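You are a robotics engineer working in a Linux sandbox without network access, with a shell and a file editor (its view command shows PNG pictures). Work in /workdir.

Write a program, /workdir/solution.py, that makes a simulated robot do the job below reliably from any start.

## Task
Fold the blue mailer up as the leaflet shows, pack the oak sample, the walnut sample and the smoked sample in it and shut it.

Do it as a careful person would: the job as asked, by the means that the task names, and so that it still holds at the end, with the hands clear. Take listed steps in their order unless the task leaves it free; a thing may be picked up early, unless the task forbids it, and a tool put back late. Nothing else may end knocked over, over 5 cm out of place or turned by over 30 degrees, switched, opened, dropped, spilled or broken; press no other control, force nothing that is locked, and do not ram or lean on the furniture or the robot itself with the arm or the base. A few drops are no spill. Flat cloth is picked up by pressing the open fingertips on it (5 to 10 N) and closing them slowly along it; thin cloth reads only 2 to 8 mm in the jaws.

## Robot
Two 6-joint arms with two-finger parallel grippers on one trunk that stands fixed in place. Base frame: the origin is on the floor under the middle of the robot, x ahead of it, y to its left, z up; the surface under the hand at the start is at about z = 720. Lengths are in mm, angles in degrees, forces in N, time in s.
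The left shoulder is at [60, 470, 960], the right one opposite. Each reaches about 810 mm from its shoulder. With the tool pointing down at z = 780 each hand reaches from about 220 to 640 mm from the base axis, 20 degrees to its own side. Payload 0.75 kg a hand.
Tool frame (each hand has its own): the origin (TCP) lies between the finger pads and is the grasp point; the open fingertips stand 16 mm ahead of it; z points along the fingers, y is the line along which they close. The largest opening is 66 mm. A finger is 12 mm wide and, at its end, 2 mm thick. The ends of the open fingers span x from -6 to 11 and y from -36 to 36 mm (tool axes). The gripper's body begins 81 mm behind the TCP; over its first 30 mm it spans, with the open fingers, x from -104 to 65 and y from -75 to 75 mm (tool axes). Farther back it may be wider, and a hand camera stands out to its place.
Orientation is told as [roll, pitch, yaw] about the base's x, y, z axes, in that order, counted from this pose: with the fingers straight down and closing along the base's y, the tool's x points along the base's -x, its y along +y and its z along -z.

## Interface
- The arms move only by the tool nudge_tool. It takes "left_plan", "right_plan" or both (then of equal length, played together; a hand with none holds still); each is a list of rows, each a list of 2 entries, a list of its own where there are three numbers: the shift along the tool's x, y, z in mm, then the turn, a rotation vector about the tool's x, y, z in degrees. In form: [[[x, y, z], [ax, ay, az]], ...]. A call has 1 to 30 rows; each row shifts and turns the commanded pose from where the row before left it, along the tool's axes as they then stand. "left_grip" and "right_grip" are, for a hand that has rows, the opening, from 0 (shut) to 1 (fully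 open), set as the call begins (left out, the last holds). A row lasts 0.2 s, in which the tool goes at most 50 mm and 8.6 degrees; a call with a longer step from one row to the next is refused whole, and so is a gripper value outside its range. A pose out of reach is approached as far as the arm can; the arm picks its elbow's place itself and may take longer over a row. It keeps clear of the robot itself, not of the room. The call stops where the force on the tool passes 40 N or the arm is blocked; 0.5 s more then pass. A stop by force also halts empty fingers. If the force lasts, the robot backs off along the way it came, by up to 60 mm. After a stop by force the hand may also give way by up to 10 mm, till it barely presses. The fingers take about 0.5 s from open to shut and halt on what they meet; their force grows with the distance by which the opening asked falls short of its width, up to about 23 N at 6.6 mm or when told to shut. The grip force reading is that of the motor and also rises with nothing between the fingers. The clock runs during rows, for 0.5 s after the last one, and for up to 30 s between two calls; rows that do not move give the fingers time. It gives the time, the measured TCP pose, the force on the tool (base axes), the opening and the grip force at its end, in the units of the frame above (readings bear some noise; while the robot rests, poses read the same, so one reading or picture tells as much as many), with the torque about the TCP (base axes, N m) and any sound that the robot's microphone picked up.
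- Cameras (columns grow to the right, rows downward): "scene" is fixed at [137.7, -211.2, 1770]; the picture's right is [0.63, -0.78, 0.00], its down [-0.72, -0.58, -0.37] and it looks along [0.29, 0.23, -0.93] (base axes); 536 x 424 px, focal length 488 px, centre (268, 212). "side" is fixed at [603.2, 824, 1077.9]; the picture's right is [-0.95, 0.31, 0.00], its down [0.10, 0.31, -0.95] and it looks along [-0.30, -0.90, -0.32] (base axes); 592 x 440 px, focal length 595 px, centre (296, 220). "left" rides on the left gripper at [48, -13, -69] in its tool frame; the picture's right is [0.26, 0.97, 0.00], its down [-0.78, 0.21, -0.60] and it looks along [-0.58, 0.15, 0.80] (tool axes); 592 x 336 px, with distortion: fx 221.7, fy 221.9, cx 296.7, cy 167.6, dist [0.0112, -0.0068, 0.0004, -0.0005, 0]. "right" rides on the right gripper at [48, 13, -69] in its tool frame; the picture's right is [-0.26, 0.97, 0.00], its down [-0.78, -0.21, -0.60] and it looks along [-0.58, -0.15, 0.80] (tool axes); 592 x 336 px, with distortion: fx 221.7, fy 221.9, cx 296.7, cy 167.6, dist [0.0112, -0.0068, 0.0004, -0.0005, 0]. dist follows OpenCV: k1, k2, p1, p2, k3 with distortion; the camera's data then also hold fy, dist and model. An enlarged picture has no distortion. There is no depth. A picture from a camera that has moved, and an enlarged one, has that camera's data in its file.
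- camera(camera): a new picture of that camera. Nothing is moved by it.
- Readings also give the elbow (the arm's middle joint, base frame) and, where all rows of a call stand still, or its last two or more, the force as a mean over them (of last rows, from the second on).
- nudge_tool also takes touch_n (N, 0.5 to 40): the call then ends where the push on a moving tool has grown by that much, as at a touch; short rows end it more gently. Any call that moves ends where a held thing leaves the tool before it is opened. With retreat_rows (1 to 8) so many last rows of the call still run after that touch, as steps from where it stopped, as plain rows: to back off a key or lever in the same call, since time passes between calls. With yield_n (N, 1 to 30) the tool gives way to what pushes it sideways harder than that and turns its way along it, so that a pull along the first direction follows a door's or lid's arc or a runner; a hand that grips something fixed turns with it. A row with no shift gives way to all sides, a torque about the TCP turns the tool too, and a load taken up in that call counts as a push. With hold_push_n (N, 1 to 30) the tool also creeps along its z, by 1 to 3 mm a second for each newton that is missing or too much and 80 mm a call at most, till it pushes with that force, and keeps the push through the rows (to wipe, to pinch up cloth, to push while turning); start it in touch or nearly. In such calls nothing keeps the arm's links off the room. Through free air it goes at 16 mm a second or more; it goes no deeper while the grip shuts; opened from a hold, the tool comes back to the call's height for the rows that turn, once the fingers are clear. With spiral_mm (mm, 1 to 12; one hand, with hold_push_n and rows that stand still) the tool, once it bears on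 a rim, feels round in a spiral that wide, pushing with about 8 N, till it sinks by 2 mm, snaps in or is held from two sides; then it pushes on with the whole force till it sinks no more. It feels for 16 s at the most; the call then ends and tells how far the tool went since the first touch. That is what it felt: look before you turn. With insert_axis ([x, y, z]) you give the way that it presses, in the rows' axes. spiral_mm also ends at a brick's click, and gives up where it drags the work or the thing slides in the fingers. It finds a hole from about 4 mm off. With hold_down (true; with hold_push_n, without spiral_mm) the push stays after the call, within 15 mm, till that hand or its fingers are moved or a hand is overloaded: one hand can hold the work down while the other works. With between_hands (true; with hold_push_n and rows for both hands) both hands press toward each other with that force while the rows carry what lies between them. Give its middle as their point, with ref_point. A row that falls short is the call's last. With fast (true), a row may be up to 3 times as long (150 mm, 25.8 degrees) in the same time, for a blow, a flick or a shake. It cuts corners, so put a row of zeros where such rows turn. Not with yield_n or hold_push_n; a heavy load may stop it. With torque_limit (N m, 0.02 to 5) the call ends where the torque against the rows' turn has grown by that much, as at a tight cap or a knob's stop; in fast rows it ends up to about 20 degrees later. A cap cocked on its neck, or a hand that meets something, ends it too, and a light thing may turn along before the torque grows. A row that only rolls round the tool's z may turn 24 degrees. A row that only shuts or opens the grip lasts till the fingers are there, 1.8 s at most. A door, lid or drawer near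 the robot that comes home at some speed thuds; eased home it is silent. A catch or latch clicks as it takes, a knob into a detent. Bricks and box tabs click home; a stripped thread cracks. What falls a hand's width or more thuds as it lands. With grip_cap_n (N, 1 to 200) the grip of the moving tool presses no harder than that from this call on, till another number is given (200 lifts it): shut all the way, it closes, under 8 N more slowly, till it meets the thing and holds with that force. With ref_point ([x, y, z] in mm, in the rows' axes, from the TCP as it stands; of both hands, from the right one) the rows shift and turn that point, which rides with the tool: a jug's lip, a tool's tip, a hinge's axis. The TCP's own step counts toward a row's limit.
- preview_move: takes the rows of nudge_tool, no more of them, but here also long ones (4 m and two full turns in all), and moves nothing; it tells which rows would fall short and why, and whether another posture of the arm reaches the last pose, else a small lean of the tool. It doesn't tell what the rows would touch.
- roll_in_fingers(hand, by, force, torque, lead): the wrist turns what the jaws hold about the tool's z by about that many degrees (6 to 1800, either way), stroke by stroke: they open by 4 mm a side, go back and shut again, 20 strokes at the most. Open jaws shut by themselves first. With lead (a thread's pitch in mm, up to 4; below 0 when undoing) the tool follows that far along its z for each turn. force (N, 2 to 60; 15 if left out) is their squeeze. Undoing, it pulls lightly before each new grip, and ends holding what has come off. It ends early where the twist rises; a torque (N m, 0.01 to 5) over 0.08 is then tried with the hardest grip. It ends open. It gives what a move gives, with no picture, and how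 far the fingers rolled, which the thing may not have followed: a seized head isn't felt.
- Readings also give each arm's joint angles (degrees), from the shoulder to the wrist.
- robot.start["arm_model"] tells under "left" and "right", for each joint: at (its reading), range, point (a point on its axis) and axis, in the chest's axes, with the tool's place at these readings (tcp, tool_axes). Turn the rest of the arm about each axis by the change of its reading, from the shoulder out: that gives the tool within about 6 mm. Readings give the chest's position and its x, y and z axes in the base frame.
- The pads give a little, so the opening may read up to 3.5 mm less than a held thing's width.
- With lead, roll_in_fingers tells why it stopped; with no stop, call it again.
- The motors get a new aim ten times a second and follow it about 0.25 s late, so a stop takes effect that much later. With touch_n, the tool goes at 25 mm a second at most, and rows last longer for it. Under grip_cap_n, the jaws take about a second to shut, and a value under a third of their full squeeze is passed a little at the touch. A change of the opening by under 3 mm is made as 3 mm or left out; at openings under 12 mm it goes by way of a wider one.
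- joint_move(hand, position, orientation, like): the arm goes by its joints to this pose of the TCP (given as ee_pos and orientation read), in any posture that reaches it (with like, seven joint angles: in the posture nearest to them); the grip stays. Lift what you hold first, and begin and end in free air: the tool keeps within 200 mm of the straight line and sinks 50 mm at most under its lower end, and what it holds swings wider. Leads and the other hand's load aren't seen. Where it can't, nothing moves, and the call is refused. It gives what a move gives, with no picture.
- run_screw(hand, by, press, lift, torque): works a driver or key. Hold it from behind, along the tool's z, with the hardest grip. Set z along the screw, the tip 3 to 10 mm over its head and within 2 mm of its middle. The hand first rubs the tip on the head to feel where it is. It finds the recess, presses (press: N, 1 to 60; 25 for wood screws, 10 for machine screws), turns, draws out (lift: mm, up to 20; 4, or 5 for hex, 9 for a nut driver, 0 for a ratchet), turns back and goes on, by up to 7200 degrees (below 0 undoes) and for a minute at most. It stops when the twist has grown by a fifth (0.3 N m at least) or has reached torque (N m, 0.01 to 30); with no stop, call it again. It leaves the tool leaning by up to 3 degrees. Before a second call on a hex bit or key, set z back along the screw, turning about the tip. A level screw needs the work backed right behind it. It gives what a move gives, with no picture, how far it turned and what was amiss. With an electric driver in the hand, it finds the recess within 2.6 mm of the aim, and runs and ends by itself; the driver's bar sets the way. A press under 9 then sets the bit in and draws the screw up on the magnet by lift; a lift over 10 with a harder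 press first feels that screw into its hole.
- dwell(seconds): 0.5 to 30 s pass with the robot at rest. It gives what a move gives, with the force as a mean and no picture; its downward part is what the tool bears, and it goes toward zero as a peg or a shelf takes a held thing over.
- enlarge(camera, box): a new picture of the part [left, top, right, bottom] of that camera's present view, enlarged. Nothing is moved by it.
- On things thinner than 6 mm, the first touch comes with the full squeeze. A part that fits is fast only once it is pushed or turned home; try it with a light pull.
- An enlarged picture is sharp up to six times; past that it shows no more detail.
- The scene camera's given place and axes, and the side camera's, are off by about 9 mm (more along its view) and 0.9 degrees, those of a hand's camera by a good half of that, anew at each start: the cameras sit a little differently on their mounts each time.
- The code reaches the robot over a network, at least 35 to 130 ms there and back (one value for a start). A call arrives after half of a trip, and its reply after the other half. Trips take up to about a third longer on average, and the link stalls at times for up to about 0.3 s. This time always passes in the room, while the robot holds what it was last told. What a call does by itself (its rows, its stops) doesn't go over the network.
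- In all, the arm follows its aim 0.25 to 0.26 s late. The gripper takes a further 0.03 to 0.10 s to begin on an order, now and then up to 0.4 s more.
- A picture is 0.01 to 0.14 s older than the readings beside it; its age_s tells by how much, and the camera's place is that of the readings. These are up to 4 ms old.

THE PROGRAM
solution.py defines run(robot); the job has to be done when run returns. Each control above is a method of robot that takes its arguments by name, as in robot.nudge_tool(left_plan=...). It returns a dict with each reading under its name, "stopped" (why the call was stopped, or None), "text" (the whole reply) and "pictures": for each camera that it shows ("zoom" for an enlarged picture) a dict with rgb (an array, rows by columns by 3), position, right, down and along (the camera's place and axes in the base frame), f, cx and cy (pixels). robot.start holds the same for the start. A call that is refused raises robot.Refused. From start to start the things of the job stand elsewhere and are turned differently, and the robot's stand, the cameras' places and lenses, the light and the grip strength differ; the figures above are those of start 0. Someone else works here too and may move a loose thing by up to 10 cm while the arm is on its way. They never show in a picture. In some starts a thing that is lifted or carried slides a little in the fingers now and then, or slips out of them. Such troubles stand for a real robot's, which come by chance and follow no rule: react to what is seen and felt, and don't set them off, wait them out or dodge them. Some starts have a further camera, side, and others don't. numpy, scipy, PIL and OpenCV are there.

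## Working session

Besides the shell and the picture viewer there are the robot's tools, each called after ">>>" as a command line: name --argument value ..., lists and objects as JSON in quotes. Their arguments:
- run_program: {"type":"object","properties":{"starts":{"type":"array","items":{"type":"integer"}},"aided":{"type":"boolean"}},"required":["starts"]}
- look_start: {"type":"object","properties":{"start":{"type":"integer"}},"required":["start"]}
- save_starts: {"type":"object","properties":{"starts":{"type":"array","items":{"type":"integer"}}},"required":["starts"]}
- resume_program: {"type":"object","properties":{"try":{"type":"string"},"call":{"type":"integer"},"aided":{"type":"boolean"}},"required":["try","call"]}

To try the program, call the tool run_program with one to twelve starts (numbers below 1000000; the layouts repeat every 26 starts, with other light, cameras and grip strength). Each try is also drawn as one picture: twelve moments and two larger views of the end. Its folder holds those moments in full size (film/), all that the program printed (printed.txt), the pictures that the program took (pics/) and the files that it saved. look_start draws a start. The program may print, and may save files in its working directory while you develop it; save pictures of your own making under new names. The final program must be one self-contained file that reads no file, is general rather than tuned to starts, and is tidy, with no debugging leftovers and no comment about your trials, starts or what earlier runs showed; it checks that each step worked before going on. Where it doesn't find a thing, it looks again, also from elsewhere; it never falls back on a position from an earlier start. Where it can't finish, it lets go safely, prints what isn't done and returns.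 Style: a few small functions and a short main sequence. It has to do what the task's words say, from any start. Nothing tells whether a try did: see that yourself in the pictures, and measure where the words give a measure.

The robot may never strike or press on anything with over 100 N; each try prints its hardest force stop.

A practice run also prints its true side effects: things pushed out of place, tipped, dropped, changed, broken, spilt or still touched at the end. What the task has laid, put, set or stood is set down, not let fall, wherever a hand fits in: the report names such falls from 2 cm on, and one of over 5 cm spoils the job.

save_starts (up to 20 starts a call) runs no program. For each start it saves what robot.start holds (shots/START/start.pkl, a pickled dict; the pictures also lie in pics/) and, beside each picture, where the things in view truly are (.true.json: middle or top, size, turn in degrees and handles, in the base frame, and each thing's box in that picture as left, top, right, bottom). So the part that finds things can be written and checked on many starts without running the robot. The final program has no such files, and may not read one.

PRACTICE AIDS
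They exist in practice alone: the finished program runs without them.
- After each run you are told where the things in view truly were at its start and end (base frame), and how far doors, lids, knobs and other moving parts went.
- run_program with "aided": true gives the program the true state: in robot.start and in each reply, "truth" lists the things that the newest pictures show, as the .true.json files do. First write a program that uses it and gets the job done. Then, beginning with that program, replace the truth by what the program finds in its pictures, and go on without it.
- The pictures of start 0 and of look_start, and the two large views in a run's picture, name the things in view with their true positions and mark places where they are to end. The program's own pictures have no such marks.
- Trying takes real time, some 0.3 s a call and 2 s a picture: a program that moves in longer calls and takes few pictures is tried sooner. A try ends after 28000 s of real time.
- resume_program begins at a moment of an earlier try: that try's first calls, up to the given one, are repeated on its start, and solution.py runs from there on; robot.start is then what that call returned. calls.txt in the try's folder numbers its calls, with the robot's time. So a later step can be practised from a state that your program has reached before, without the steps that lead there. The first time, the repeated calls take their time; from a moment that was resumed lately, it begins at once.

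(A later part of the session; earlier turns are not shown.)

```bash
cd /workdir; cat src/h_*.py src/i_*.py
```

```text
# ---------------------------------------------------------------- holding the mailer

def hold_down(hand, spot, force, width):
    """Press the card on the table with the fingertips."""
    hand.fly(shift(spot, z=90), width)
    hand.go(shift(spot, z=9), 30)
    hand.settle()
    hand.go(spot, 3)
    hand.press((0, 0, -force))


def let_up(hand):
    hand.back_off(30, 100)
    hand.home()


def bring_to(hand, station, force, within=7):
    """Slide the mailer to a station with the hand that holds it, pressing down with the given force."""
    eyes, arm, down = hand.eyes, hand.arm, np.array([0.0, 0, -force])
    for _ in range(5):
        distance, angle = gap(eyes.mailer.place, station)
        if distance < within and angle < 2.5:
            return
        hand.rig.press(hand.name, down)
        hold, goal = inverse(arm.tip()) @ eyes.mailer.place, station @ inverse(eyes.mailer.place) @ arm.aim()
        lead = 0.5 * force * unit((goal - arm.aim())[:3, 3]) * (distance > 25)
        hand.rig.move({hand.name: [between(arm.aim(), goal, 0.1), goal]}, 8, pushes={hand.name: down + lead})
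        hand.rig.press(hand.name, down)
        slid = arm.tip() @ hold
        eyes.mailer.place = flat_pose(*slid[:2, 3], yaw_of(slid))
        hand.other.look()
    if gap(eyes.mailer.place, station)[0] > 2 * within:
        raise Trouble("the mailer does not slide to its place")


def pinch_wall(hand, way_in, width, station, force):
    """Take the front wall between the fingers, bring the box to a station and press it down there."""
    hand.fly(way_in[0], width)
    hand.go(way_in[1:-1])
    hand.settle()
    hand.go(way_in[-1], 8)
    hand.grip(0, 5)
    bring_to(hand, station, 0, 9)
    hand.press((0, 0, -force))


def unpinch_wall(hand, way_in):
    hand.press(STILL)
    hand.grip(24, 3)
    hand.go(way_in[-2::-1])
    hand.home()


UPRIGHT_PINCH = [aimed((150, -60, 130), 18, 0, -180), aimed((56, -51.5, 90), 18, 0, -180),
                 aimed((46, -51.5, 36), 18, 0, -180)]
LEANING_PINCH = [aimed(spot, 37) for spot in ((176, -61.5, 99), (76, -51.5, 89), (59, -51.5, 75), (46, -51.5, 49))]


def hold_front(hand):
    pinch_wall(hand, UPRIGHT_PINCH, 40, BENCH, 10)
    hand.folds["front"] = 90.0
    hand.other.look()


def release_front(hand):
    unpinch_wall(hand, UPRIGHT_PINCH)


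# ---------------------------------------------------------------- the front and back walls

def feel_table(hand, touch):
    """How much higher than reckoned the table is at a pose that should just touch it."""
    hand.go(shift(touch, z=7))
    hand.go(touch, 3)
    hand.press((0, 0, -5))
    height = (hand.at() - touch)[2, 3]
    hand.go(shift(touch, z=8), 4, STILL)
    return np.clip(height, -4, 4)


def catch_edge(hand, panel, point, out, twist, tilt, push, lift, top):
    """Give a crease its first set: the edge sticks to a finger that pushes against it, and is lifted.

    The finger ends just over the table under the edge. Gives the point of the edge that it took.
    """
    def at(spot, angle=0):
        return finger(swung(panel, spot, angle), out, twist, 10, tilt, OPENING)

    outward, edge = heading(out), np.array([*point, 0.35])
    hand.fly(at(edge + 10 * outward + (0, 0, 70)), OPENING)
    edge[2] += feel_table(hand, at(edge + 10 * outward)) + 0.3
    hand.go(at(edge + 4 * outward + (0, 0, 7)), 6)
    hand.settle(0.8)
    hand.go(at(edge + 4 * outward), 3)
    hand.go(at(edge), 1, -push * outward)

    def grab(angle):
        return swung(panel, edge - push * outward + (0, 0, lift * min(angle / 10, 1)), angle) - swung(panel, edge, angle)

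    hand.sweep(lambda angle: at(edge, angle), 0, top, 4, grab, 7)
    hand.sweep(lambda angle: at(edge, angle), top, 15, 5, lambda angle: -0.8 * push * outward * (angle - 15) / (top - 15))
    hand.go([at(edge + 14 * outward, 15), at(edge + 14 * outward + (0, 0, 1.8))], 5)
    hand.go(at(edge - 5 * outward + (0, 0, 1.8)), 4)
    return edge


def arc_push(side, force):
    """The push that folds the front (side -1) or the back (side 1) wall, which grows downward past upright."""
    return lambda angle: (0, -side * force * sin(angle), force * cos(angle) - np.interp(angle, (130, 152), (0, 6)))


def lift_back(hand, failures):
    edge = catch_edge(hand, "back", (92, 200.8), 71, -19, 20, 4 + failures, 1.2 + 0.3 * failures, 40)

    def under(angle):
        deeper = min(angle, 60) / 6
        return finger(swung("back", edge + (deeper - 2, -7 - deeper, 0), angle), 71, -19, 10, 20 + angle / 10, OPENING)

    hand.sweep(under, 1, 92, 10, arc_push(1, 1.6))
    hand.wait()
    hand.sweep(under, 92, 35)
    hand.go([shift(under(35), 70, 0, 10), shift(under(35), 100, -100, 40)])


def lift_front(hand, failures):
    edge = catch_edge(hand, "front", (28 + 3 * failures, -112.8), -90, 0, 24, 9 + failures % 2, 3.5, 33)

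    def under(angle):
        deeper = min(angle, 60) / 6
        return finger(swung("front", edge + (1.5 * deeper, 5 + deeper, -1), angle), -90, 0, 10, 24 + deeper, OPENING)

    hand.sweep(under, 2, 105, 10, arc_push(-1, 3))
    hand.wait()
    hand.sweep(under, 105, 45)
    hand.go(shift(under(45), 30, -4, 70))


def crease_front(hand, failures):
    """Fold the front wall far over, so that it springs back to upright."""
    def behind(angle):
        return finger(swung("front", (25, -98.8, -0.7), angle), -90, 0, 10, 15, 40)

    start, top = min(hand.folds["front"] - 30, 55), 152 + 2 * failures
    entry = shift(behind(start), y=-8)
    hand.fly(shift(entry, 20, 0, 70), 40)
    hand.go([shift(entry, z=45), entry], 15)
    hand.sweep(behind, start, 128, 10, arc_push(-1, 3))
    hand.sweep(behind, 128, top, 0.8, arc_push(-1, 3), 6)
    hand.wait(6)
    hand.sweep(behind, top, 66)
    hand.go(shift(behind(66), 30, 0, 70))


def behind_wing(angle, width=50, across=95, radius=128, lean=10):
    """A finger behind the back wall or what hangs on it."""
    return finger(swung("back", (across, 51.5 + radius, -1), angle), 90, 0, lean,
                  np.interp(across, (70, 95), (10, 25)), width)


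def push_back(hand, top, seconds):
    """Fold the back wall by a finger behind the wing."""
    start = min(hand.folds["back"] - 12, 62)
    hand.fly(shift(behind_wing(start), x=80), 50)
    hand.go(behind_wing(start), 10)
    hand.sweep(behind_wing, start, top, 12, lambda angle: (0, -1.5 * sin(angle), 1.5 * cos(angle)))
    hand.wait(seconds)
    hand.sweep(behind_wing, top, 58, 12)
    hand.go(shift(behind_wing(58), x=80))


def crease_back(hand, failures):
    """Fold the back wall far over, so that it springs back to upright."""
    def shut(angle, *place):
        return behind_wing(angle, 0, *place)

    if hand.folds["back"] < 68:
        push_back(hand, 130, 3)
    top, push = 153 + 2 * failures, arc_push(1, 3)
    hand.fly(shift(shut(55), x=80), 0)
    hand.go(shut(55), 15)
    hand.sweep(shut, 55, 132, 15, lambda angle: 0.5 * np.array(arc_push(1, 3)(min(angle, 130))))
    hand.go([shut(132, 70, 110, 20), shut(132, 62, 48, 25)], 8, [0.5 * np.array(push(130)), push(130)])
    hand.sweep(lambda angle: shut(angle, 62, 48, 25), 132, top, 0.8, push, 6)
    hand.insist(push(top), 14)
    hand.wait(6)
    hand.go([shut(132, 62, 48, 25), shut(130, 70, 110, 20), shut(130)], 8, STILL)
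    hand.sweep(shut, 130, 70)
    hand.go(shift(shut(70), x=80))


def right_back(hand, failures):
    push_back(hand, 98 + 8 * failures, 1)


def fetch_blank(left, right):
    """Slide the blank to where its far edge is in reach."""
    hand = left if left.eyes.mailer.place[1, 3] > -30 else right
    hand.look()
    hold_down(hand, aimed((0, 40, 5.5), 30), 6, 60)
    hand.other.look()
    bring_to(hand, NEAR, 6)
    let_up(hand)


def raise_walls(left, right):
    right.look()
    hold_down(left, aimed((0, -20, 5), 30), 12, 60)
    right.look()
    right.fold(lift_back, {"back": 45}, 28)
    bring_to(left, BENCH, 6)
    let_up(left)
    right.look()
    hold_down(left, aimed((10, 26, 5.5), 36), 18, 36)
    right.look()
    right.fold(lift_front, {"front": 58}, 40, 5)
    let_up(left)


def crease_walls(left, right):
    hold_down(left, aimed((185, 0, 5), 30), 14, 60)
    right.look()
    right.fold(crease_front, {"front": 90, "left front ear": -20, "right front ear": -20}, 84)
    right.fold(crease_back, {"back": 88, "left back ear": -15, "right back ear": -15}, 83)
    let_up(left)


# ---------------------------------------------------------------- ears and side walls

def swing_flap(hand, pose_at, push_at, start, top, most):
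    """Fold an ear or a wing far in with the shut fingers, so that it springs back to square."""
    hand.fly(shift(pose_at(start), 100, 0, 50), 0)
    hand.go([shift(pose_at(start), 55, 0, 10), pose_at(start)], 15)
    hand.sweep(pose_at, start, top, 6, push_at)
    hand.insist(push_at(top), most)
    hand.wait()
    hand.sweep(pose_at, top, 70)
    hand.go(shift(pose_at(70), 80, 0, 15), 15)


def fold_ear(hand, wall):
    ear, side = f"right {wall} ear", 1 if wall == "back" else -1

    def behind(angle):
        twist = np.interp(angle, (-30, 60, 150), (5, -22, -35)) if side > 0 else np.interp(angle, (0, 150), (-10, 2))
        return aimed(carry(hand.frame(ear, {ear: angle}), (117, side * 67.5, -5)), 45, twist, twist)

    def swing_ear(hand, failures):
        swing_flap(hand, behind, lambda angle: 1.5 * hand.frame(ear, {ear: angle})[:3, 2], -50, 153 + 3 * failures,
                   1.5 + 2 * failures)

    hand.fold(swing_ear, {f"{hand.name} {wall} ear": 88, wall: hand.folds[wall]}, 72)


def fold_ears(left, right):
    for hand in (right, left):
        hand.other.look()
        hold_front(hand.other)
        fold_ear(hand, "front")
        fold_ear(hand, "back")
        if hand is right:
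            release_front(left)


def raise_side(hand, failures):
    """While the other hand lifts the mailer a little, get a finger under the side flap, and stand the flap up."""
    def under(angle, off=-2):
        lean, depth = np.interp(angle, (0, 90), (35, 25)), np.interp(angle, (0, 30, 70), (9, 10, 20))
        spot = swung("right outer", (215, -12, 0), angle) + (off - depth * sin(lean), 0, -depth * cos(lean))
        return finger(spot, 0, -90, lean, 0, OPENING)

    holder, held = hand.other, hand.other.arm.aim()
    hand.fly(shift(under(5, 18), z=80), OPENING)
    holder.press(STILL)
    hand.rig.move({holder.name: shift(held, z=20 + 4 * failures)}, 4)
    hand.go(shift(under(5, 18), z=8))
    hand.settle()
    hand.go([under(5, 18), under(5)], 4)
    hand.go(under(9), 4, (-1, 0, 1))
    hand.rig.move({holder.name: held}, 4)
    holder.press((0, 0, -10))
    hand.sweep(under, 9, 90, 10, lambda angle: (-1.5, 0, 1.2 * cos(angle)))
    hand.wait(2)
    hand.sweep(lambda angle: under(angle, 0), 90, 42)
    hand.go([shift(under(42, 0), 30, 0, 20), aimed((240, -20, 150), 5)])


def astride(across, height, width, lean=0):
    """The open hand over a side wall, with its inner finger's tip at a point."""
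    return finger((across, -6, height), 180, 90, -lean, -12, width)


def roll_side(hand):
    """Push the side wall upright and roll its inner half over the ears, till the hand is astride the wall."""
    def rolled(angle):
        return astride(85 - 38 * sin(angle) + 4 * cos(angle), 63 + 38 * cos(angle) + 4 * sin(angle), 60, 12)

    hand.fly(astride(215, 150, 60, 5), 60)
    hand.go(astride(210, 60, 60, 12))
    hand.go([astride(*spot, 60, 12) for spot in ((165, 78), (140, 95), (110, 105), (94, 103))], 8, (-1, 0, 0))
    hand.go([rolled(angle) for angle in (15, 30, 45, 60, 75)], 6, (-1.5, 0, -2))
    release_front(hand.other)
    hand.go([rolled(90), astride(43, 48, 60, 8), astride(42, 35, 60)], 4, (0, 0, -2))


def latch_side(hand):
    """Squeeze the two halves of the wall together and slide down them, till the tab is in its slot."""
    for width, height in ((48, 36), (38, 27), (28, 19), (20, 14)):
        hand.go(astride(90 - width, height, width), 4, STILL, width)
    hand.go(astride(85, 14, 0), 2, width=0)
    hand.grip(0, 3)
    hand.grip(0, grip_cap_n=7)
    hand.go(astride(85, 4, 0), 1, (0, 0, -8))
    hand.press(STILL)
    hand.grip(62, grip_cap_n=200)
    hand.go([astride(40, 14, 62), astride(40, 90, 62)], 10)
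    hand.go(astride(190, 120, 62), 30)


def close_side(hand):
    roll_side(hand)
    latch_side(hand)


def fold_side(hand):
    """With the other hand on the front wall, make one side wall; that hand ends clear."""
    outer, top, inner = (f"{hand.name} {panel}" for panel in ("outer", "top", "inner"))
    for _ in range(3):
        hand.fold(right_back, {"back": 87}, 83)
        hand.fold(raise_side, {outer: 48}, 25)
        hand.rig.heard = ""
        hand.attempt(close_side)
        if hand.other.arm.width < 10:
            release_front(hand.other)
        if "click" in hand.rig.heard:
            hand.folds.update({outer: 90, top: 88, inner: 92, "front": 90, "back": 89,
                               f"{hand.name} front ear": 90, f"{hand.name} back ear": 90})
            hand.look()
            return
        hand.look({outer: 60, top: 55, inner: 55}, 40)
        hold_front(hand.other)
    raise Trouble(f"the {hand.name} wall's tab does not catch")


def fold_sides(left, right):
    fold_side(left)
    hold_front(left)
    fold_side(right)


# ---------------------------------------------------------------- the lid

def bend_tuck(hand, failures):
    """Take the tuck flap by its end from the side and roll it over."""
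    def pinched(angle):
        return hand.frame("tuck", {"tuck": angle}) @ pose((54, 248, 1.5), [(0, 0, -1), (1, 0, 0), (0, -1, 0)])

    start, top = hand.folds["tuck"], 140 + 4 * failures
    hand.fly(aimed((260, 0, 190), 15))
    hand.fly(shift(pinched(start), 110, 0, 30), 44)
    hand.go([shift(pinched(start), 70, 0, 8), pinched(start)], 15)
    hand.settle()
    hand.grip(0, 5)
    hand.sweep(pinched, start, top)
    hand.wait()
    hand.sweep(pinched, top, 72)
    hand.grip(20)
    hand.go([shift(pinched(72), 40), shift(pinched(72), 130, 0, 30)], 15)
    hand.fly(aimed((260, 0, 170), 25))


def swing_wing(hand, failures):
    def frame(angle):
        give = np.interp(angle, (-20, 10, 55, 90, 130), (0, 11, 11, 4, -3))
        return hand.frame("right wing", {"right wing": angle, "lid": hand.folds["lid"] + give})

    def behind(angle):
        twist = np.interp(angle, (-30, 60, 150), (15, 0, -20))
        return aimed(carry(frame(angle), (np.interp(angle, (40, 110), (120, 115)), 159.4, -5)), 65, twist, twist)

    swing_flap(hand, behind, lambda angle: np.interp(angle, (-20, 10), (0, 3)) * frame(angle)[:3, 2], -40,
               153 + 3 * failures, 8)


def bend_flaps(left, right):
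    right.look()
    right.fold(bend_tuck, {"tuck": 65, "lid": 0}, 52)
    for hand in (right, left):
        pinch_wall(hand.other, LEANING_PINCH, 26, CLOSING, 8)
        hand.look()
        hand.fold(swing_wing, {f"{hand.name} wing": 90, "lid": 0}, 84)
        unpinch_wall(hand.other, LEANING_PINCH)
        hand.look()


def crease_lid(hand, failures):
    """Push the lid over, with the tuck flap still outside, so that it stays half shut."""
    def behind(angle):
        return finger(carry(hand.frame("lid", {"lid": angle}), (20, 192, -2)), 90, 0,
                      np.interp(angle, (0, 60), (12, 0)), np.interp(angle, (0, 80), (25, 18)))

    start, top = hand.folds["lid"] - 14, 76 + 4 * failures
    hand.fly(aimed((200, 80, 170), 25), 0)
    hand.go(behind(start))
    hand.sweep(behind, start, top, 5, lambda angle: (0, -2 * cos(angle), -2 * sin(angle) - 1), 6)
    hand.wait()
    hand.sweep(behind, top, 30, 6)
    hand.go([shift(behind(30), 10, 10, 40), aimed((200, 40, 190), 20)])


def round_corner(hand, lid, tuck, width=None, lean=0):
    """The hand over the corner between lid and tuck flap, with a fingertip on each, and the opening for that.

    With a width given, only the finger on the lid keeps to its place.
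    """
    folds = {"lid": lid, "tuck": tuck}
    front = carry(hand.frame("tuck", folds), (22, 212 + np.interp(tuck, (65, 122), (36, 27)), 0))
    rear = carry(hand.frame("lid", folds), (22, 190, 0))
    if width is not None:
        return finger(rear, 90, 0, -lean, 18, width), width
    _, along, up = rear - front
    return finger(front, -90, 0, np.degrees(np.arctan2(up, along)), 18, np.hypot(up, along)), np.hypot(up, along)


def tuck_in(hand, failures):
    """Squeeze the tuck flap under the lid, lead it in behind the front wall and press the lid home."""
    lid, tuck, tight = hand.folds["lid"], hand.folds["tuck"], 132
    start, width = round_corner(hand, lid, tuck - 4)
    hand.fly(aimed((200, 0, 190), 20), width)
    hand.go([shift(start, z=50), shift(start, z=8)])
    hand.settle()
    hand.go(start, 3)
    for share in (0.25, 0.5, 0.75, 1):
        squeezed, width = round_corner(hand, lid + (43 - 3 * failures - lid) * min(2 * share, 1),
                                       tuck + (tight - tuck) * share)
        hand.go(squeezed, 3, width=width)
        hand.grip(width, 1)
    hand.go([round_corner(hand, angle, tight)[0] for angle in (50, 57, 64)], 3)
    for angle, width in ((66, 38), (70, 50)):
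        hand.go(round_corner(hand, angle, 100, width, np.interp(angle, (64, 90), (30, 5)))[0], 3, width=width)
    path = [round_corner(hand, angle, 100, 50, np.interp(angle, (64, 90), (30, 5)))[0] for angle in (75, 82, 90)]
    hand.go(path, 3, (0, 0, -3))
    hand.press((0, 0, -10))
    hand.wait()
    hand.press(STILL)
    hand.go(shift(path[-1], z=20), 2)
    hand.go([shift(path[-1], z=90), aimed((200, 0, 170), 15)])


def shut_lid(left, right):
    wall_top = finger((86, -12, 63.5), 0, 90, 40)
    left.fly(shift(wall_top, 90, 0, 50), 0)
    left.go(shift(wall_top, 6, 0, 10))
    left.settle()
    left.go([shift(wall_top, z=4), wall_top], 3)
    left.press((0, 0, -18))
    right.look()
    right.fold(crease_lid, {"lid": 45, "tuck": right.folds["tuck"]}, 33)
    right.fold(tuck_in, {"lid": 90, "tuck": 88}, 85)
    left.back_off(60, 110)
    left.home()
    right.look({"lid": 90})
    if right.folds["lid"] < 85:
        raise Trouble("the lid has come open again")


# ---------------------------------------------------------------- the job

STEPS = [
    ("finding the blank", calibrate),
    ("making room", clear_the_bench),
    ("fetching the blank", fetch_blank),
    ("raising the front and back walls", raise_walls),
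    ("creasing them", crease_walls),
    ("folding the ears in", fold_ears),
    ("making the side walls", fold_sides),
    *((f"packing the {wood} sample", partial(pack, wood=wood)) for wood in WOODS),
    ("bending the tuck flap and the wings", bend_flaps),
    ("shutting the lid", shut_lid),
]


def run(robot):
    eyes = Eyes(Rig(robot))
    left, right = Hand("left", eyes), Hand("right", eyes)
    left.other, right.other = right, left
    for number, (_, step) in enumerate(STEPS):
        try:
            step(left, right)
        except (Trouble, robot.Refused) as trouble:
            for hand in (right, left):
                with suppress(Trouble, robot.Refused):
                    hand.withdraw()
            print(f"Stopped, because {trouble}. Not done:", "; ".join(name for name, _ in STEPS[number:]))
            return
    print("The mailer is folded, packed and shut.")
```

```bash
cd /workdir; cat dev/hook.py dev/build.sh dev/dry.py dev/lay.py dev/show.py dev/log.sh dev/an.py; ls runs | tail -5; ls runs/044_start25
```

```text
# ---- dev hooks
import pickle, os
from PIL import Image as _Image
_out=open('log.txt','w'); _n=[0]; _LOG=[]
def say(*a):
    with np.printoptions(precision=1,suppress=True,linewidth=200): print(*a,file=_out,flush=True)
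class Spy:
    def __init__(s,r): s._r=r; s.start=r.start; s.Refused=r.Refused; s.truth={}; s.calls=0; s.note(r.start)
    def note(s,r):
        s.fresh=[t['name'] for t in r.get('truth') or []]
        for t in r.get('truth') or []: s.truth[t['name']]=t
    def __getattr__(s,k):
        def f(**kw):
            r=getattr(s._r,k)(**kw); s.calls+=1; s.note(r)
            t=[l for l in r.get('text','').split('\n') if l and not l.startswith(('left_','right_','chest','clock','left joints','right joints'))]
            if t and k not in('camera','enlarge'): say('   #%d'%s.calls,*t)
            return r
        return f
    def angles(s):
        return ' '.join('%s=%.1f'%(''.join(w[0] for w in n.split()[2:]) if len(n.split())>3 else n.split()[2],s.truth[n]['now']) for n in sorted(s.fresh) if 'now' in s.truth[n] and abs(s.truth[n]['now'])>.25)
    def place(s):
        t=s.truth['blue mailer']; return flat_pose(t['centre'][0],t['centre'][1],t['yaw'])
def overlay(view,mailer=None,reach=4):
    im=view.rgb.astype(np.uint8).copy()
    cs,_=cv2.findContours(view.hidden,cv2.RETR_LIST,cv2.CHAIN_APPROX_NONE); cv2.drawContours(im,cs,-1,(255,0,255),1)
    if mailer is not None:
        e=Edges(view,mailer,reach); fr=mailer.frames(); P=view.pixels(np.vstack([carry(fr[n],f) for n,f in e.flat.items()]))
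        for p,sh,fo in zip(P,e.shown,e.found):
            if sh: cv2.circle(im,tuple((p*16).astype(int)),14,(0,255,0) if fo else (255,0,0),-1,cv2.LINE_AA,4)
    return im
def keep(im,tag):
    _n[0]+=1; _Image.fromarray(im).save('v%03d_%s.jpg'%(_n[0],tag.replace(' ','_')),quality=92)
def snap(rig,mailer,tag,half=150,cams=('side',),at=(0,0,50)):
    for cam in cams:
        if cam in HANDS: keep(rig.picture(cam)['rgb'],tag); continue
        p=rig.robot.start['pictures'][cam] if cam in rig.robot.start.get('pictures',{}) else rig.pics[cam]
        v=View(p,camera_pose(p)); P=carry(mailer.place,at); q=v.pixels(P); H,W=p['rgb'].shape[:2]
        h=min(half*p['f']/np.linalg.norm(P-p['position']),H/2); w=h*W/H; x=np.clip(q[0],w,W-w); y=np.clip(q[1],h,H-h)
        keep(rig.picture(cam,[x-w,y-h,x+w,y+h])['rgb'],tag)
    say('#%d'%rig.robot.calls,tag,rig.robot.angles(),'box',[rig.robot.truth['blue mailer'][k] for k in('centre','yaw','tilt')] if 'blue mailer' in rig.robot.fresh else '')

_take=Rig.take
def _logged(self,reply):
    try: _take(self,reply)
    finally:
        _LOG.append({n:dict(q=a.joints.copy(),cmd=a.command.copy(),goal=a.goal.copy(),F=a.force.copy(),M=np.array(reply[n+'_ft_torque']),push=a.push.copy(),drive=a.drive.copy()) for n,a in self.arms.items()})
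        pickle.dump(_LOG,open('joints.pkl','wb'))
Rig.take=_logged
#!/bin/bash
cd /workdir; cat src/*.py dev/hook.py "$@" > solution.py; python3 -m py_compile solution.py
# dry run of solution.py (dev experiment build): ideal arms, no pictures. Reports reach, wrist angle and clearances per move.
import sys,os,pickle,numpy as np
os.makedirs('/tmp/dry',exist_ok=True); os.chdir('/tmp/dry')
G={}; exec(open('/workdir/solution.py').read(),G); globals().update({k:v for k,v in G.items() if not k.startswith('__')})
from scipy.spatial import ConvexHull
PART=['f-','f+','rail','body','D405','cam']
def dense(h):
    s=np.linspace(0,1,5)[:,None,None,None]; return np.unique((h[:,None]*s+h*(1-s)).reshape(-1,3).round(1),axis=0)
_H={}
def prep(w):
    w=round(w)
    if w not in _H: _H[w]=[(dense(h),ConvexHull(h).equations) for h in hand_hulls(w)]
    return _H[w]
BE=(dense(BEAM),ConvexHull(BEAM).equations)
def d2(A,TA,B,TB):
    M=inverse(TA)@TB
    return min((carry(M,B[0])@A[1][:,:3].T+A[1][:,3]).max(1).min(),(carry(inverse(M),A[0])@B[1][:,:3].T+B[1][:,3]).max(1).min())
class Fake:
    class Refused(Exception): pass
    start={}; truth={}
    def __getattr__(s,k): return lambda **kw: {'text':'','stopped':None}
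import traceback
_row=Arm.row_to
def row_to(s,j,p):
    s.__dict__.setdefault('trk',[]).append(j); return _row(s,j,p)
Arm.row_to=row_to
EY=[]
if 'begin' in G:
    _bg=G['begin']
    def bg(*a,**k):
        r=_bg(*a,**k); EY.append(r[1]); return r
    G['begin']=bg
_P={k:(lambda h:(dense(h),ConvexHull(h).equations))(np.array([(u,v,z) for u,v in PANELS[k][3] for z in(0,3)])) for k in PANELS}
def send(rig,rows,grips,**o):
    m=EY[0].mailer if EY else None; FR={k:f for k,f in m.frames().items() if f[2,2]<0.99} if m else {}
    for n,w in grips.items(): rig.arms[n].width=w
    tr={n:a.__dict__.pop('trk',[]) or [a.goal] for n,a in rig.arms.items()}; N=max(map(len,tr.values())); w={}
    def note(k,v,t=''):
        if v<w.get(k,(1e9,))[0]: w[k]=(v,t)
    for i in sorted(set(list(range(0,N,2))+[N-1])):
        T={}
        for n,a in rig.arms.items():
            j=tr[n][min(i,len(tr[n])-1)]; T[n]=a.tip(j)
            if n in rows:
                note('q6',175-abs(j[5]),n); note('q5',abs(j[4]),n); note('elbow',j[2],n)
                for p,h in zip(PART,prep(a.width)):
                    if p[0]!='f': note('table',carry(T[n],h[0])[:,2].min()-TABLE,n+p)
                    for k,f in FR.items():
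                        if p[0]!='f': note('card',d2(_P[k],f,h,T[n]),n+' '+p+'/'+k)
                        elif k in('front','back','lid'): note('finger',d2(_P[k],f,h,T[n]),n+' '+p+'/'+k)
                    note('beam',d2(BE,np.eye(4),h,T[n]),n+p)
        if np.linalg.norm(T['left'][:3,3]-T['right'][:3,3])<330:
            for p,h in zip(PART,prep(rig.arms['left'].width)):
                for q,g in zip(PART,prep(rig.arms['right'].width)): note('hands',d2(h,T['left'],g,T['right']),p+'/'+q)
    lim=dict(q6=8,card=6,finger=3,q5=13,elbow=24,table=10,beam=15,hands=28); bad=['%s %.0f %s'%(k,*v) for k,v in w.items() if v[0]<lim[k]]
    if bad: print(where(),'; '.join(bad))
    for a in rig.arms.values(): a.joints=a.goal.copy()
_L=open('/workdir/solution.py').read().split('\n')
def where():
    f=[x for x in traceback.extract_stack() if x.filename=='<string>']; f=max(f,key=lambda x:x.lineno if 'fn(robot)' not in _L[x.lineno-1] else 0)
    return 'L%d[%s]'%(f.lineno,_L[f.lineno-1].strip()[:45])
Rig.send=send; Rig.take=lambda s,r:None; Rig.picture=lambda *a,**k:None
for k in('snap','retruth','ang','checkpoint','say','err'): G[k]=lambda *a,**k:None
if 'drag' in G:
    _dr=G['drag']
    def dr(x,n,to,**k): _dr(x,n,to,**k); x.eyes.mailer.place=pose((-10,-8,0))@to
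    G['drag']=dr
_mv=Rig.move
def mv(s,*a,**k):
    try: _mv(s,*a,**k)
    except Trouble as e: print(where(),e); raise
Rig.move=mv
G['run'](Fake()); print('dry done')
import sys,json,glob,pickle; sys.path.insert(0,'/workdir/dev')
import numpy as np
src=''.join(open(f).read() for f in sorted(glob.glob('/workdir/src/*.py'))); exec(src)
def truth(k):
    T={}
    for f in glob.glob('/workdir/shots/%d/**/*.true.json'%k,recursive=True):
        d=json.load(open(f)); d=d if isinstance(d,list) else d.get('things',d)
        for t in d: T[t['name']]=t
    return T
if __name__=='__main__':
  for k in range(26):
    st=pickle.load(open('/workdir/shots/%d/start.pkl'%k,'rb')); T=truth(k); m=T['blue mailer']; out='%2d M(%3d,%4d,%4d) ch%s'%(k,*m['centre'][:2],m['yaw'],np.round(st['chest position']).astype(int))
    for s in('oak','walnut','smoked'):
        t=T.get(s+' sample')
        if not t: out+=' %s ?'%s; continue
        n='left' if t['centre'][1]>0 else 'right'; a=Arm(n,st); r=[]
        for yaw in(t['yaw']-90,t['yaw']+90):
            ok=''
            for tilt in(18,30):
                P=flat_pose(*t['centre'][:2],yaw)@for_hand(n,aimed((0,0,5),tilt,-90,90)); best=None
                for q6 in(-120,0,120):
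                    j=a.joints.copy(); j[5]=q6; j=a.joints_for(P,j)
                    if j is not None and j[4]>5: best=j
                ok+='-' if best is None else '%d'%min(9,(best[2]-18)//8)
            r.append(ok)
        out+=' %s(%3d,%4d,%4d) %s'%(s[0],*t['centre'][:2],t['yaw'],'/'.join(r))
    print(out)
# usage: show.py run cols width [indices or slices]
import sys; sys.path.insert(0,'/workdir/dev')
from an import *
d=rundir(sys.argv[1]); fs=sorted(glob.glob(d+'/v*.jpg'))
sel=[]
for a in sys.argv[4:]:
    if ':' in a: sel+=fs[slice(*[int(x) if x else None for x in a.split(':')])]
    elif a.lstrip('-').isdigit(): sel.append(fs[int(a)])
    else: sel+=[f for f in fs if a in f.split('/')[-1]]
sel=sel or fs
if not sel: sys.exit("no pictures")
mont([np.array(Image.open(f)) for f in sel],int(sys.argv[2]),int(sys.argv[3]),labels=[str(fs.index(f))+' '+f.split('/')[-1][5:-4] for f in sel])
#!/bin/bash
# log.sh regex-of-angles-to-drop cols width
cd /workdir; R=$(ls runs|tail -1); sed -E "s/ (${1:-xxx})=[-0-9.]+//g; s/\.0([],])/\1/g; s/ +/ /g" runs/$R/log.txt; python3 dev/show.py ${R:0:3} ${2:-4} ${3:-400}; date
import sys,glob,pickle,numpy as np,cv2
sys.path.insert(0,'/workdir/dev')
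from base import *
from PIL import Image
np.set_printoptions(precision=1,suppress=True,linewidth=200)
def rundir(n=None):
    ds=sorted(glob.glob('/workdir/runs/*'),key=lambda d:int(d.split('/')[-1].split('_')[0]))
    if n is None: return ds[-1]
    if int(n)<0: return ds[int(n)]
    return [d for d in ds if int(d.split('/')[-1].split('_')[0])==int(n)][0]
def load(n=None): return pickle.load(open(rundir(n)+'/log.pkl','rb'))
def mont(ims,cols=3,w=None,out='/workdir/dev/a.png',labels=None):
    w=w or ims[0].shape[1]; h=max(int(i.shape[0]*w/i.shape[1]) for i in ims); T=[]
    for k,i in enumerate(ims):
        t=np.zeros((h,w,3),np.uint8); r=cv2.resize(i,(w,int(i.shape[0]*w/i.shape[1])),interpolation=cv2.INTER_AREA); t[:len(r)]=r
        cv2.putText(t,str(labels[k] if labels else k),(4,18),0,.55,(255,0,0),2); T.append(t)
    while len(T)%cols: T.append(T[0]*0)
    Image.fromarray(np.vstack([np.hstack(T[i:i+cols]) for i in range(0,len(T),cols)])).save(out)
HALF=[(0,-102.3),(5.3,-103.7),(9.3,-107.6),(10.7,-112.8),(85.5,-112.8),(85.5,-110.3),(107,-108.5),(132.3,-94.5),(132.3,-58),(128.7,-54.5),(86,-54.5),(86,-52),(92,-53),(150,-53),(150,-49.3),(215,-46),(215,46),(150,49.3),(150,53),(92,53),(86,52),(86,54.5),(128.7,54.5),(132.3,58),(132.3,94.5),(107,108.5),(85.5,110.3),(85.5,112.4),(78,112.4),(78,115),(86.5,116.5),(104,126),(117,139.6),(129.3,157),(129.3,188),(78,206),(78,212.5),(72.5,212.5),(72.5,249),(70,259),(62.5,266.5),(52.5,269),(0,269)]
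OUT=np.array(HALF+[(-u,v) for u,v in HALF[-2:0:-1]],float)
040_start25
041_start25
042_start25
043_start25
044_start25
calls.txt
film
film.png
joints.pkl
log.txt
pics
printed.txt
solution.py
```

```bash
cd /workdir; sed -n 1,60p dev/common.py; cat dev/e26.py; head -5 runs/042_start25/calls.txt; tail -3 runs/042_start25/calls.txt; du -sh runs; df -h /workdir | tail -1; nproc; free -g
```

```text
def park(rig):
    rig.move({n:flat_pose(340,0,-90)@for_hand(n,aimed((300,0,230),twist=-45)) for n in HANDS},speed=40)
def calib(rig,eyes):
    park(rig)
    v=eyes.view('scene'); eyes.mailer,score=find_blank(v)
    for name in HANDS:
        arm=rig.arms[name]; first=True
        for p in (aimed((60,10,130),twist=-45),aimed((40,10,55),twist=-45),aimed((100,30,70),twist=0),aimed((110,30,70),30,0,0),aimed((150,20,70),45,0,0),aimed((110,30,80),30,0,-60),aimed((80,30,90),20,60,-80),aimed((60,0,70),twist=-90)):
            rig.move({name:eyes.mailer.place@for_hand(name,p)},speed=30); rig.settle(name)
            if not first and name not in eyes.tips_seen: eyes.tips_seen[name]=eyes.find_fingertips(name)
            ok=eyes.sight(name,(15,4) if first else (5,2)); r=eyes.calibrate(); first=False
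            if not ok: say('sight failed')
        park(rig)
    v=eyes.view('scene'); say('scene cam',locate_camera(v,eyes.mailer,eyes.mailer.place[:3,3],(15,1.5))); eyes.scene=v.camera
def checkpoint(rig,eyes,name):
    st=dict(arms={n:a.__dict__ for n,a in rig.arms.items()},eyes={k:v for k,v in eyes.__dict__.items() if k not in('rig','mailer')},mailer=eyes.mailer.__dict__,pics=rig.pics,start=rig.start0,extra={k:v for k,v in rig.__dict__.items() if k not in('robot','arms','pics','start0')})
    st['calls']=rig.robot.calls; pickle.dump(st,open('ck_%s.pkl'%(name or rig.robot.calls),'wb'))
    if name: say('CHECKPOINT',name,'call',rig.robot.calls)
def begin(robot,ck=None,calls=None):
    spy=Spy(robot)
    if ck is None:
        rig=Rig(spy); rig.pics=robot.start['pictures']; rig.start0=robot.start; rig.base=0; return rig,Eyes(rig)
    st=pickle.load(open(ck,'rb')); spy.start=st['start']; rig=Rig(spy); eyes=Eyes(rig); rig.__dict__.update(st['extra']); rig.pics=st['pics']; rig.start0=st['start']
    for n,a in rig.arms.items(): a.__dict__.update(st['arms'][n])
    eyes.__dict__.update(st['eyes']); eyes.mailer=Mailer(None); eyes.mailer.__dict__.update(st['mailer']); spy.calls=calls or st.get('calls',0)
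    return rig,eyes
def err(rig,eyes,n):
    a=rig.arms[n]; I=inverse(eyes.mailer.place); say('   ',n,'at',(I@a.tip())[:3,3],'err',(I@a.tip())[:3,3]-(I@a.aim())[:3,3],'F',I[:3,:3]@a.force)
class X:
    """experiment helper; poses/forces are given as for the right hand in the mailer frame"""
    def __init__(s,rig,eyes): s.rig=rig; s.eyes=eyes
    def go(s,speed=15,F={},grips=None,**p):
        P=s.eyes.mailer.place
        s.rig.move({n:[P@for_hand(n,x) for x in (v if isinstance(v,list) else [v])] for n,v in p.items()},speed,grips,{n:(np.reshape(f,(-1,3))*(HANDS[n],1,1))@P[:3,:3].T for n,f in F.items()})
    def at(s,n): return for_hand(n,inverse(s.eyes.mailer.place)@s.rig.arms[n].tip())
    def err(s,*ns):
        for n in ns: err(s.rig,s.eyes,n)
    def shot(s,t,half=170,at=(0,0,50),cams=('side','scene')): snap(s.rig,s.eyes.mailer,t,half,cams,at); checkpoint(s.rig,s.eyes,None)
def cs(a): return np.cos(np.radians(a)),np.sin(np.radians(a))
def hold(x,n,u,v,force=18,lean=30,twist=0,w=0):
    x.go(30,**{n:[aimed((u,v,90),lean,0,twist),aimed((u,v,14),lean,0,twist)]},grips={n:w}); x.rig.settle(n)
    x.go(3,**{n:aimed((u,v,2+6*np.sin(np.radians(lean))),lean,0,twist)})
    x.rig.press(n,np.array((0,0,-force)))
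def press(x,n,F): x.rig.press(n,x.eyes.mailer.place[:3,:3]@(np.array(F,float)*(HANDS[n],1,1)))

def catch(x,n,panel,point,out,twist,lean,tilt,tops,push=7,lift=3,off=4,cams=('side',),at=(60,100,30),half=170):
    rig=x.rig; o=heading(out); P=np.array([*point,0.3]); w=66
    f=lambda p: finger(p,out,twist,lean,tilt,w)
    tipnow=lambda: carry(x.at(n),inverse(f((0,0,0)))[:3,3])
    x.go(30,**{n:[f(P+off*o+(0,0,60)),f(P+off*o+(0,0,8))]},grips={n:w}); rig.settle(n,within=0.8)
    x.go(3,**{n:f(P+off*o)}); say('landed',tipnow()-P)
    x.go(1,**{n:f(P)},F={n:-push*o}); d=tipnow()-P; say('butted',d,d@o); x.err('left','right')
    a0=0
    for top in tops:
        A=np.linspace(a0,top,6)[1:]; a0=top
        x.go(4,**{n:[f(swung(panel,P,a)) for a in A]},F={n:[swung(panel,P-push*o+(0,0,lift*min(a/10,1)),a)-swung(panel,P,a) for a in A]}); x.err(n); x.shot('lift%d'%top,half,at,cams)
    return f,P
def retruth(x):
    """dev only: take the mailer's change of place from the truth"""
def run(robot):
    st=pickle.load(open('/workdir/runs/009_start25/ck_cal.pkl','rb')); spy=Spy(robot); spy.start=st['start']; rig=Rig(spy); [a.__dict__.update(st['arms'][n],push=np.zeros(3)) for n,a in rig.arms.items()]; L,R=rig.arms['left'],rig.arms['right']; P=flat_pose(380,0,-90)
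    rig.travel({n:P@for_hand(n,aimed((260,-20,160),15)) for n in HANDS},{'left':0})
    rig.move({'left':P@for_hand('left',aimed((100,0,0),20))},20); rig.press('left',np.array((0,0,-15.)))
    say('pressed',L.tip()[:3,3],L.force)
    r=spy.nudge_tool(right_plan=[[[0,0,6],[0,0,0]]]*10,touch_n=0.5); L.read(r); R.read(r); say(r['stopped'],L.tip()[:3,3],L.force)
    if r['stopped']: R.adopt()
    r=spy.dwell(seconds=2); L.read(r); say('dwell',L.tip()[:3,3],L.force)
    rig.move({'left':P@for_hand('left',aimed((100,0,60),20))},20,pushes={'left':(0,0,0)}); say('err',L.tip()[:3,3]-L.aim()[:3,3])
    rig.move({'left':P@for_hand('left',aimed((100,0,0),20))},20); rig.press('left',np.array((0,0,-15.))); say('pressed',L.tip()[:3,3],L.force)
    rig.move({'right':P@aimed((260,-20,20),15)},20)
    r=spy.nudge_tool(right_plan=[[[0,0,3],[0,0,0]]]*30); L.read(r); R.read(r); say(r['stopped'],L.tip()[:3,3],L.force, R.tip()[:3,3])
    R.adopt()
    rig.move({'left':P@for_hand('left',aimed((100,0,60),20))},20,pushes={'left':(0,0,0)}); say('err',L.tip()[:3,3]-L.aim()[:3,3])
    rig.move({'right':P@aimed((260,-20,80),15)},20); say('err R',R.tip()[:3,3]-R.aim()[:3,3])
1 2.4 s nudge_tool
2 2.5 s camera
3 5.4 s nudge_tool
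4 5.4 s camera
5 6.8 s nudge_tool
619 975.6 s enlarge
620 996.2 s dwell
621 996.2 s camera
1.2G	runs
/dev/vda        252G  2.6G   79G   4% /
2
               total        used        free      shared  buff/cache   available
Mem:               3           0           3           0           0           3
Swap:              0           0           0
```

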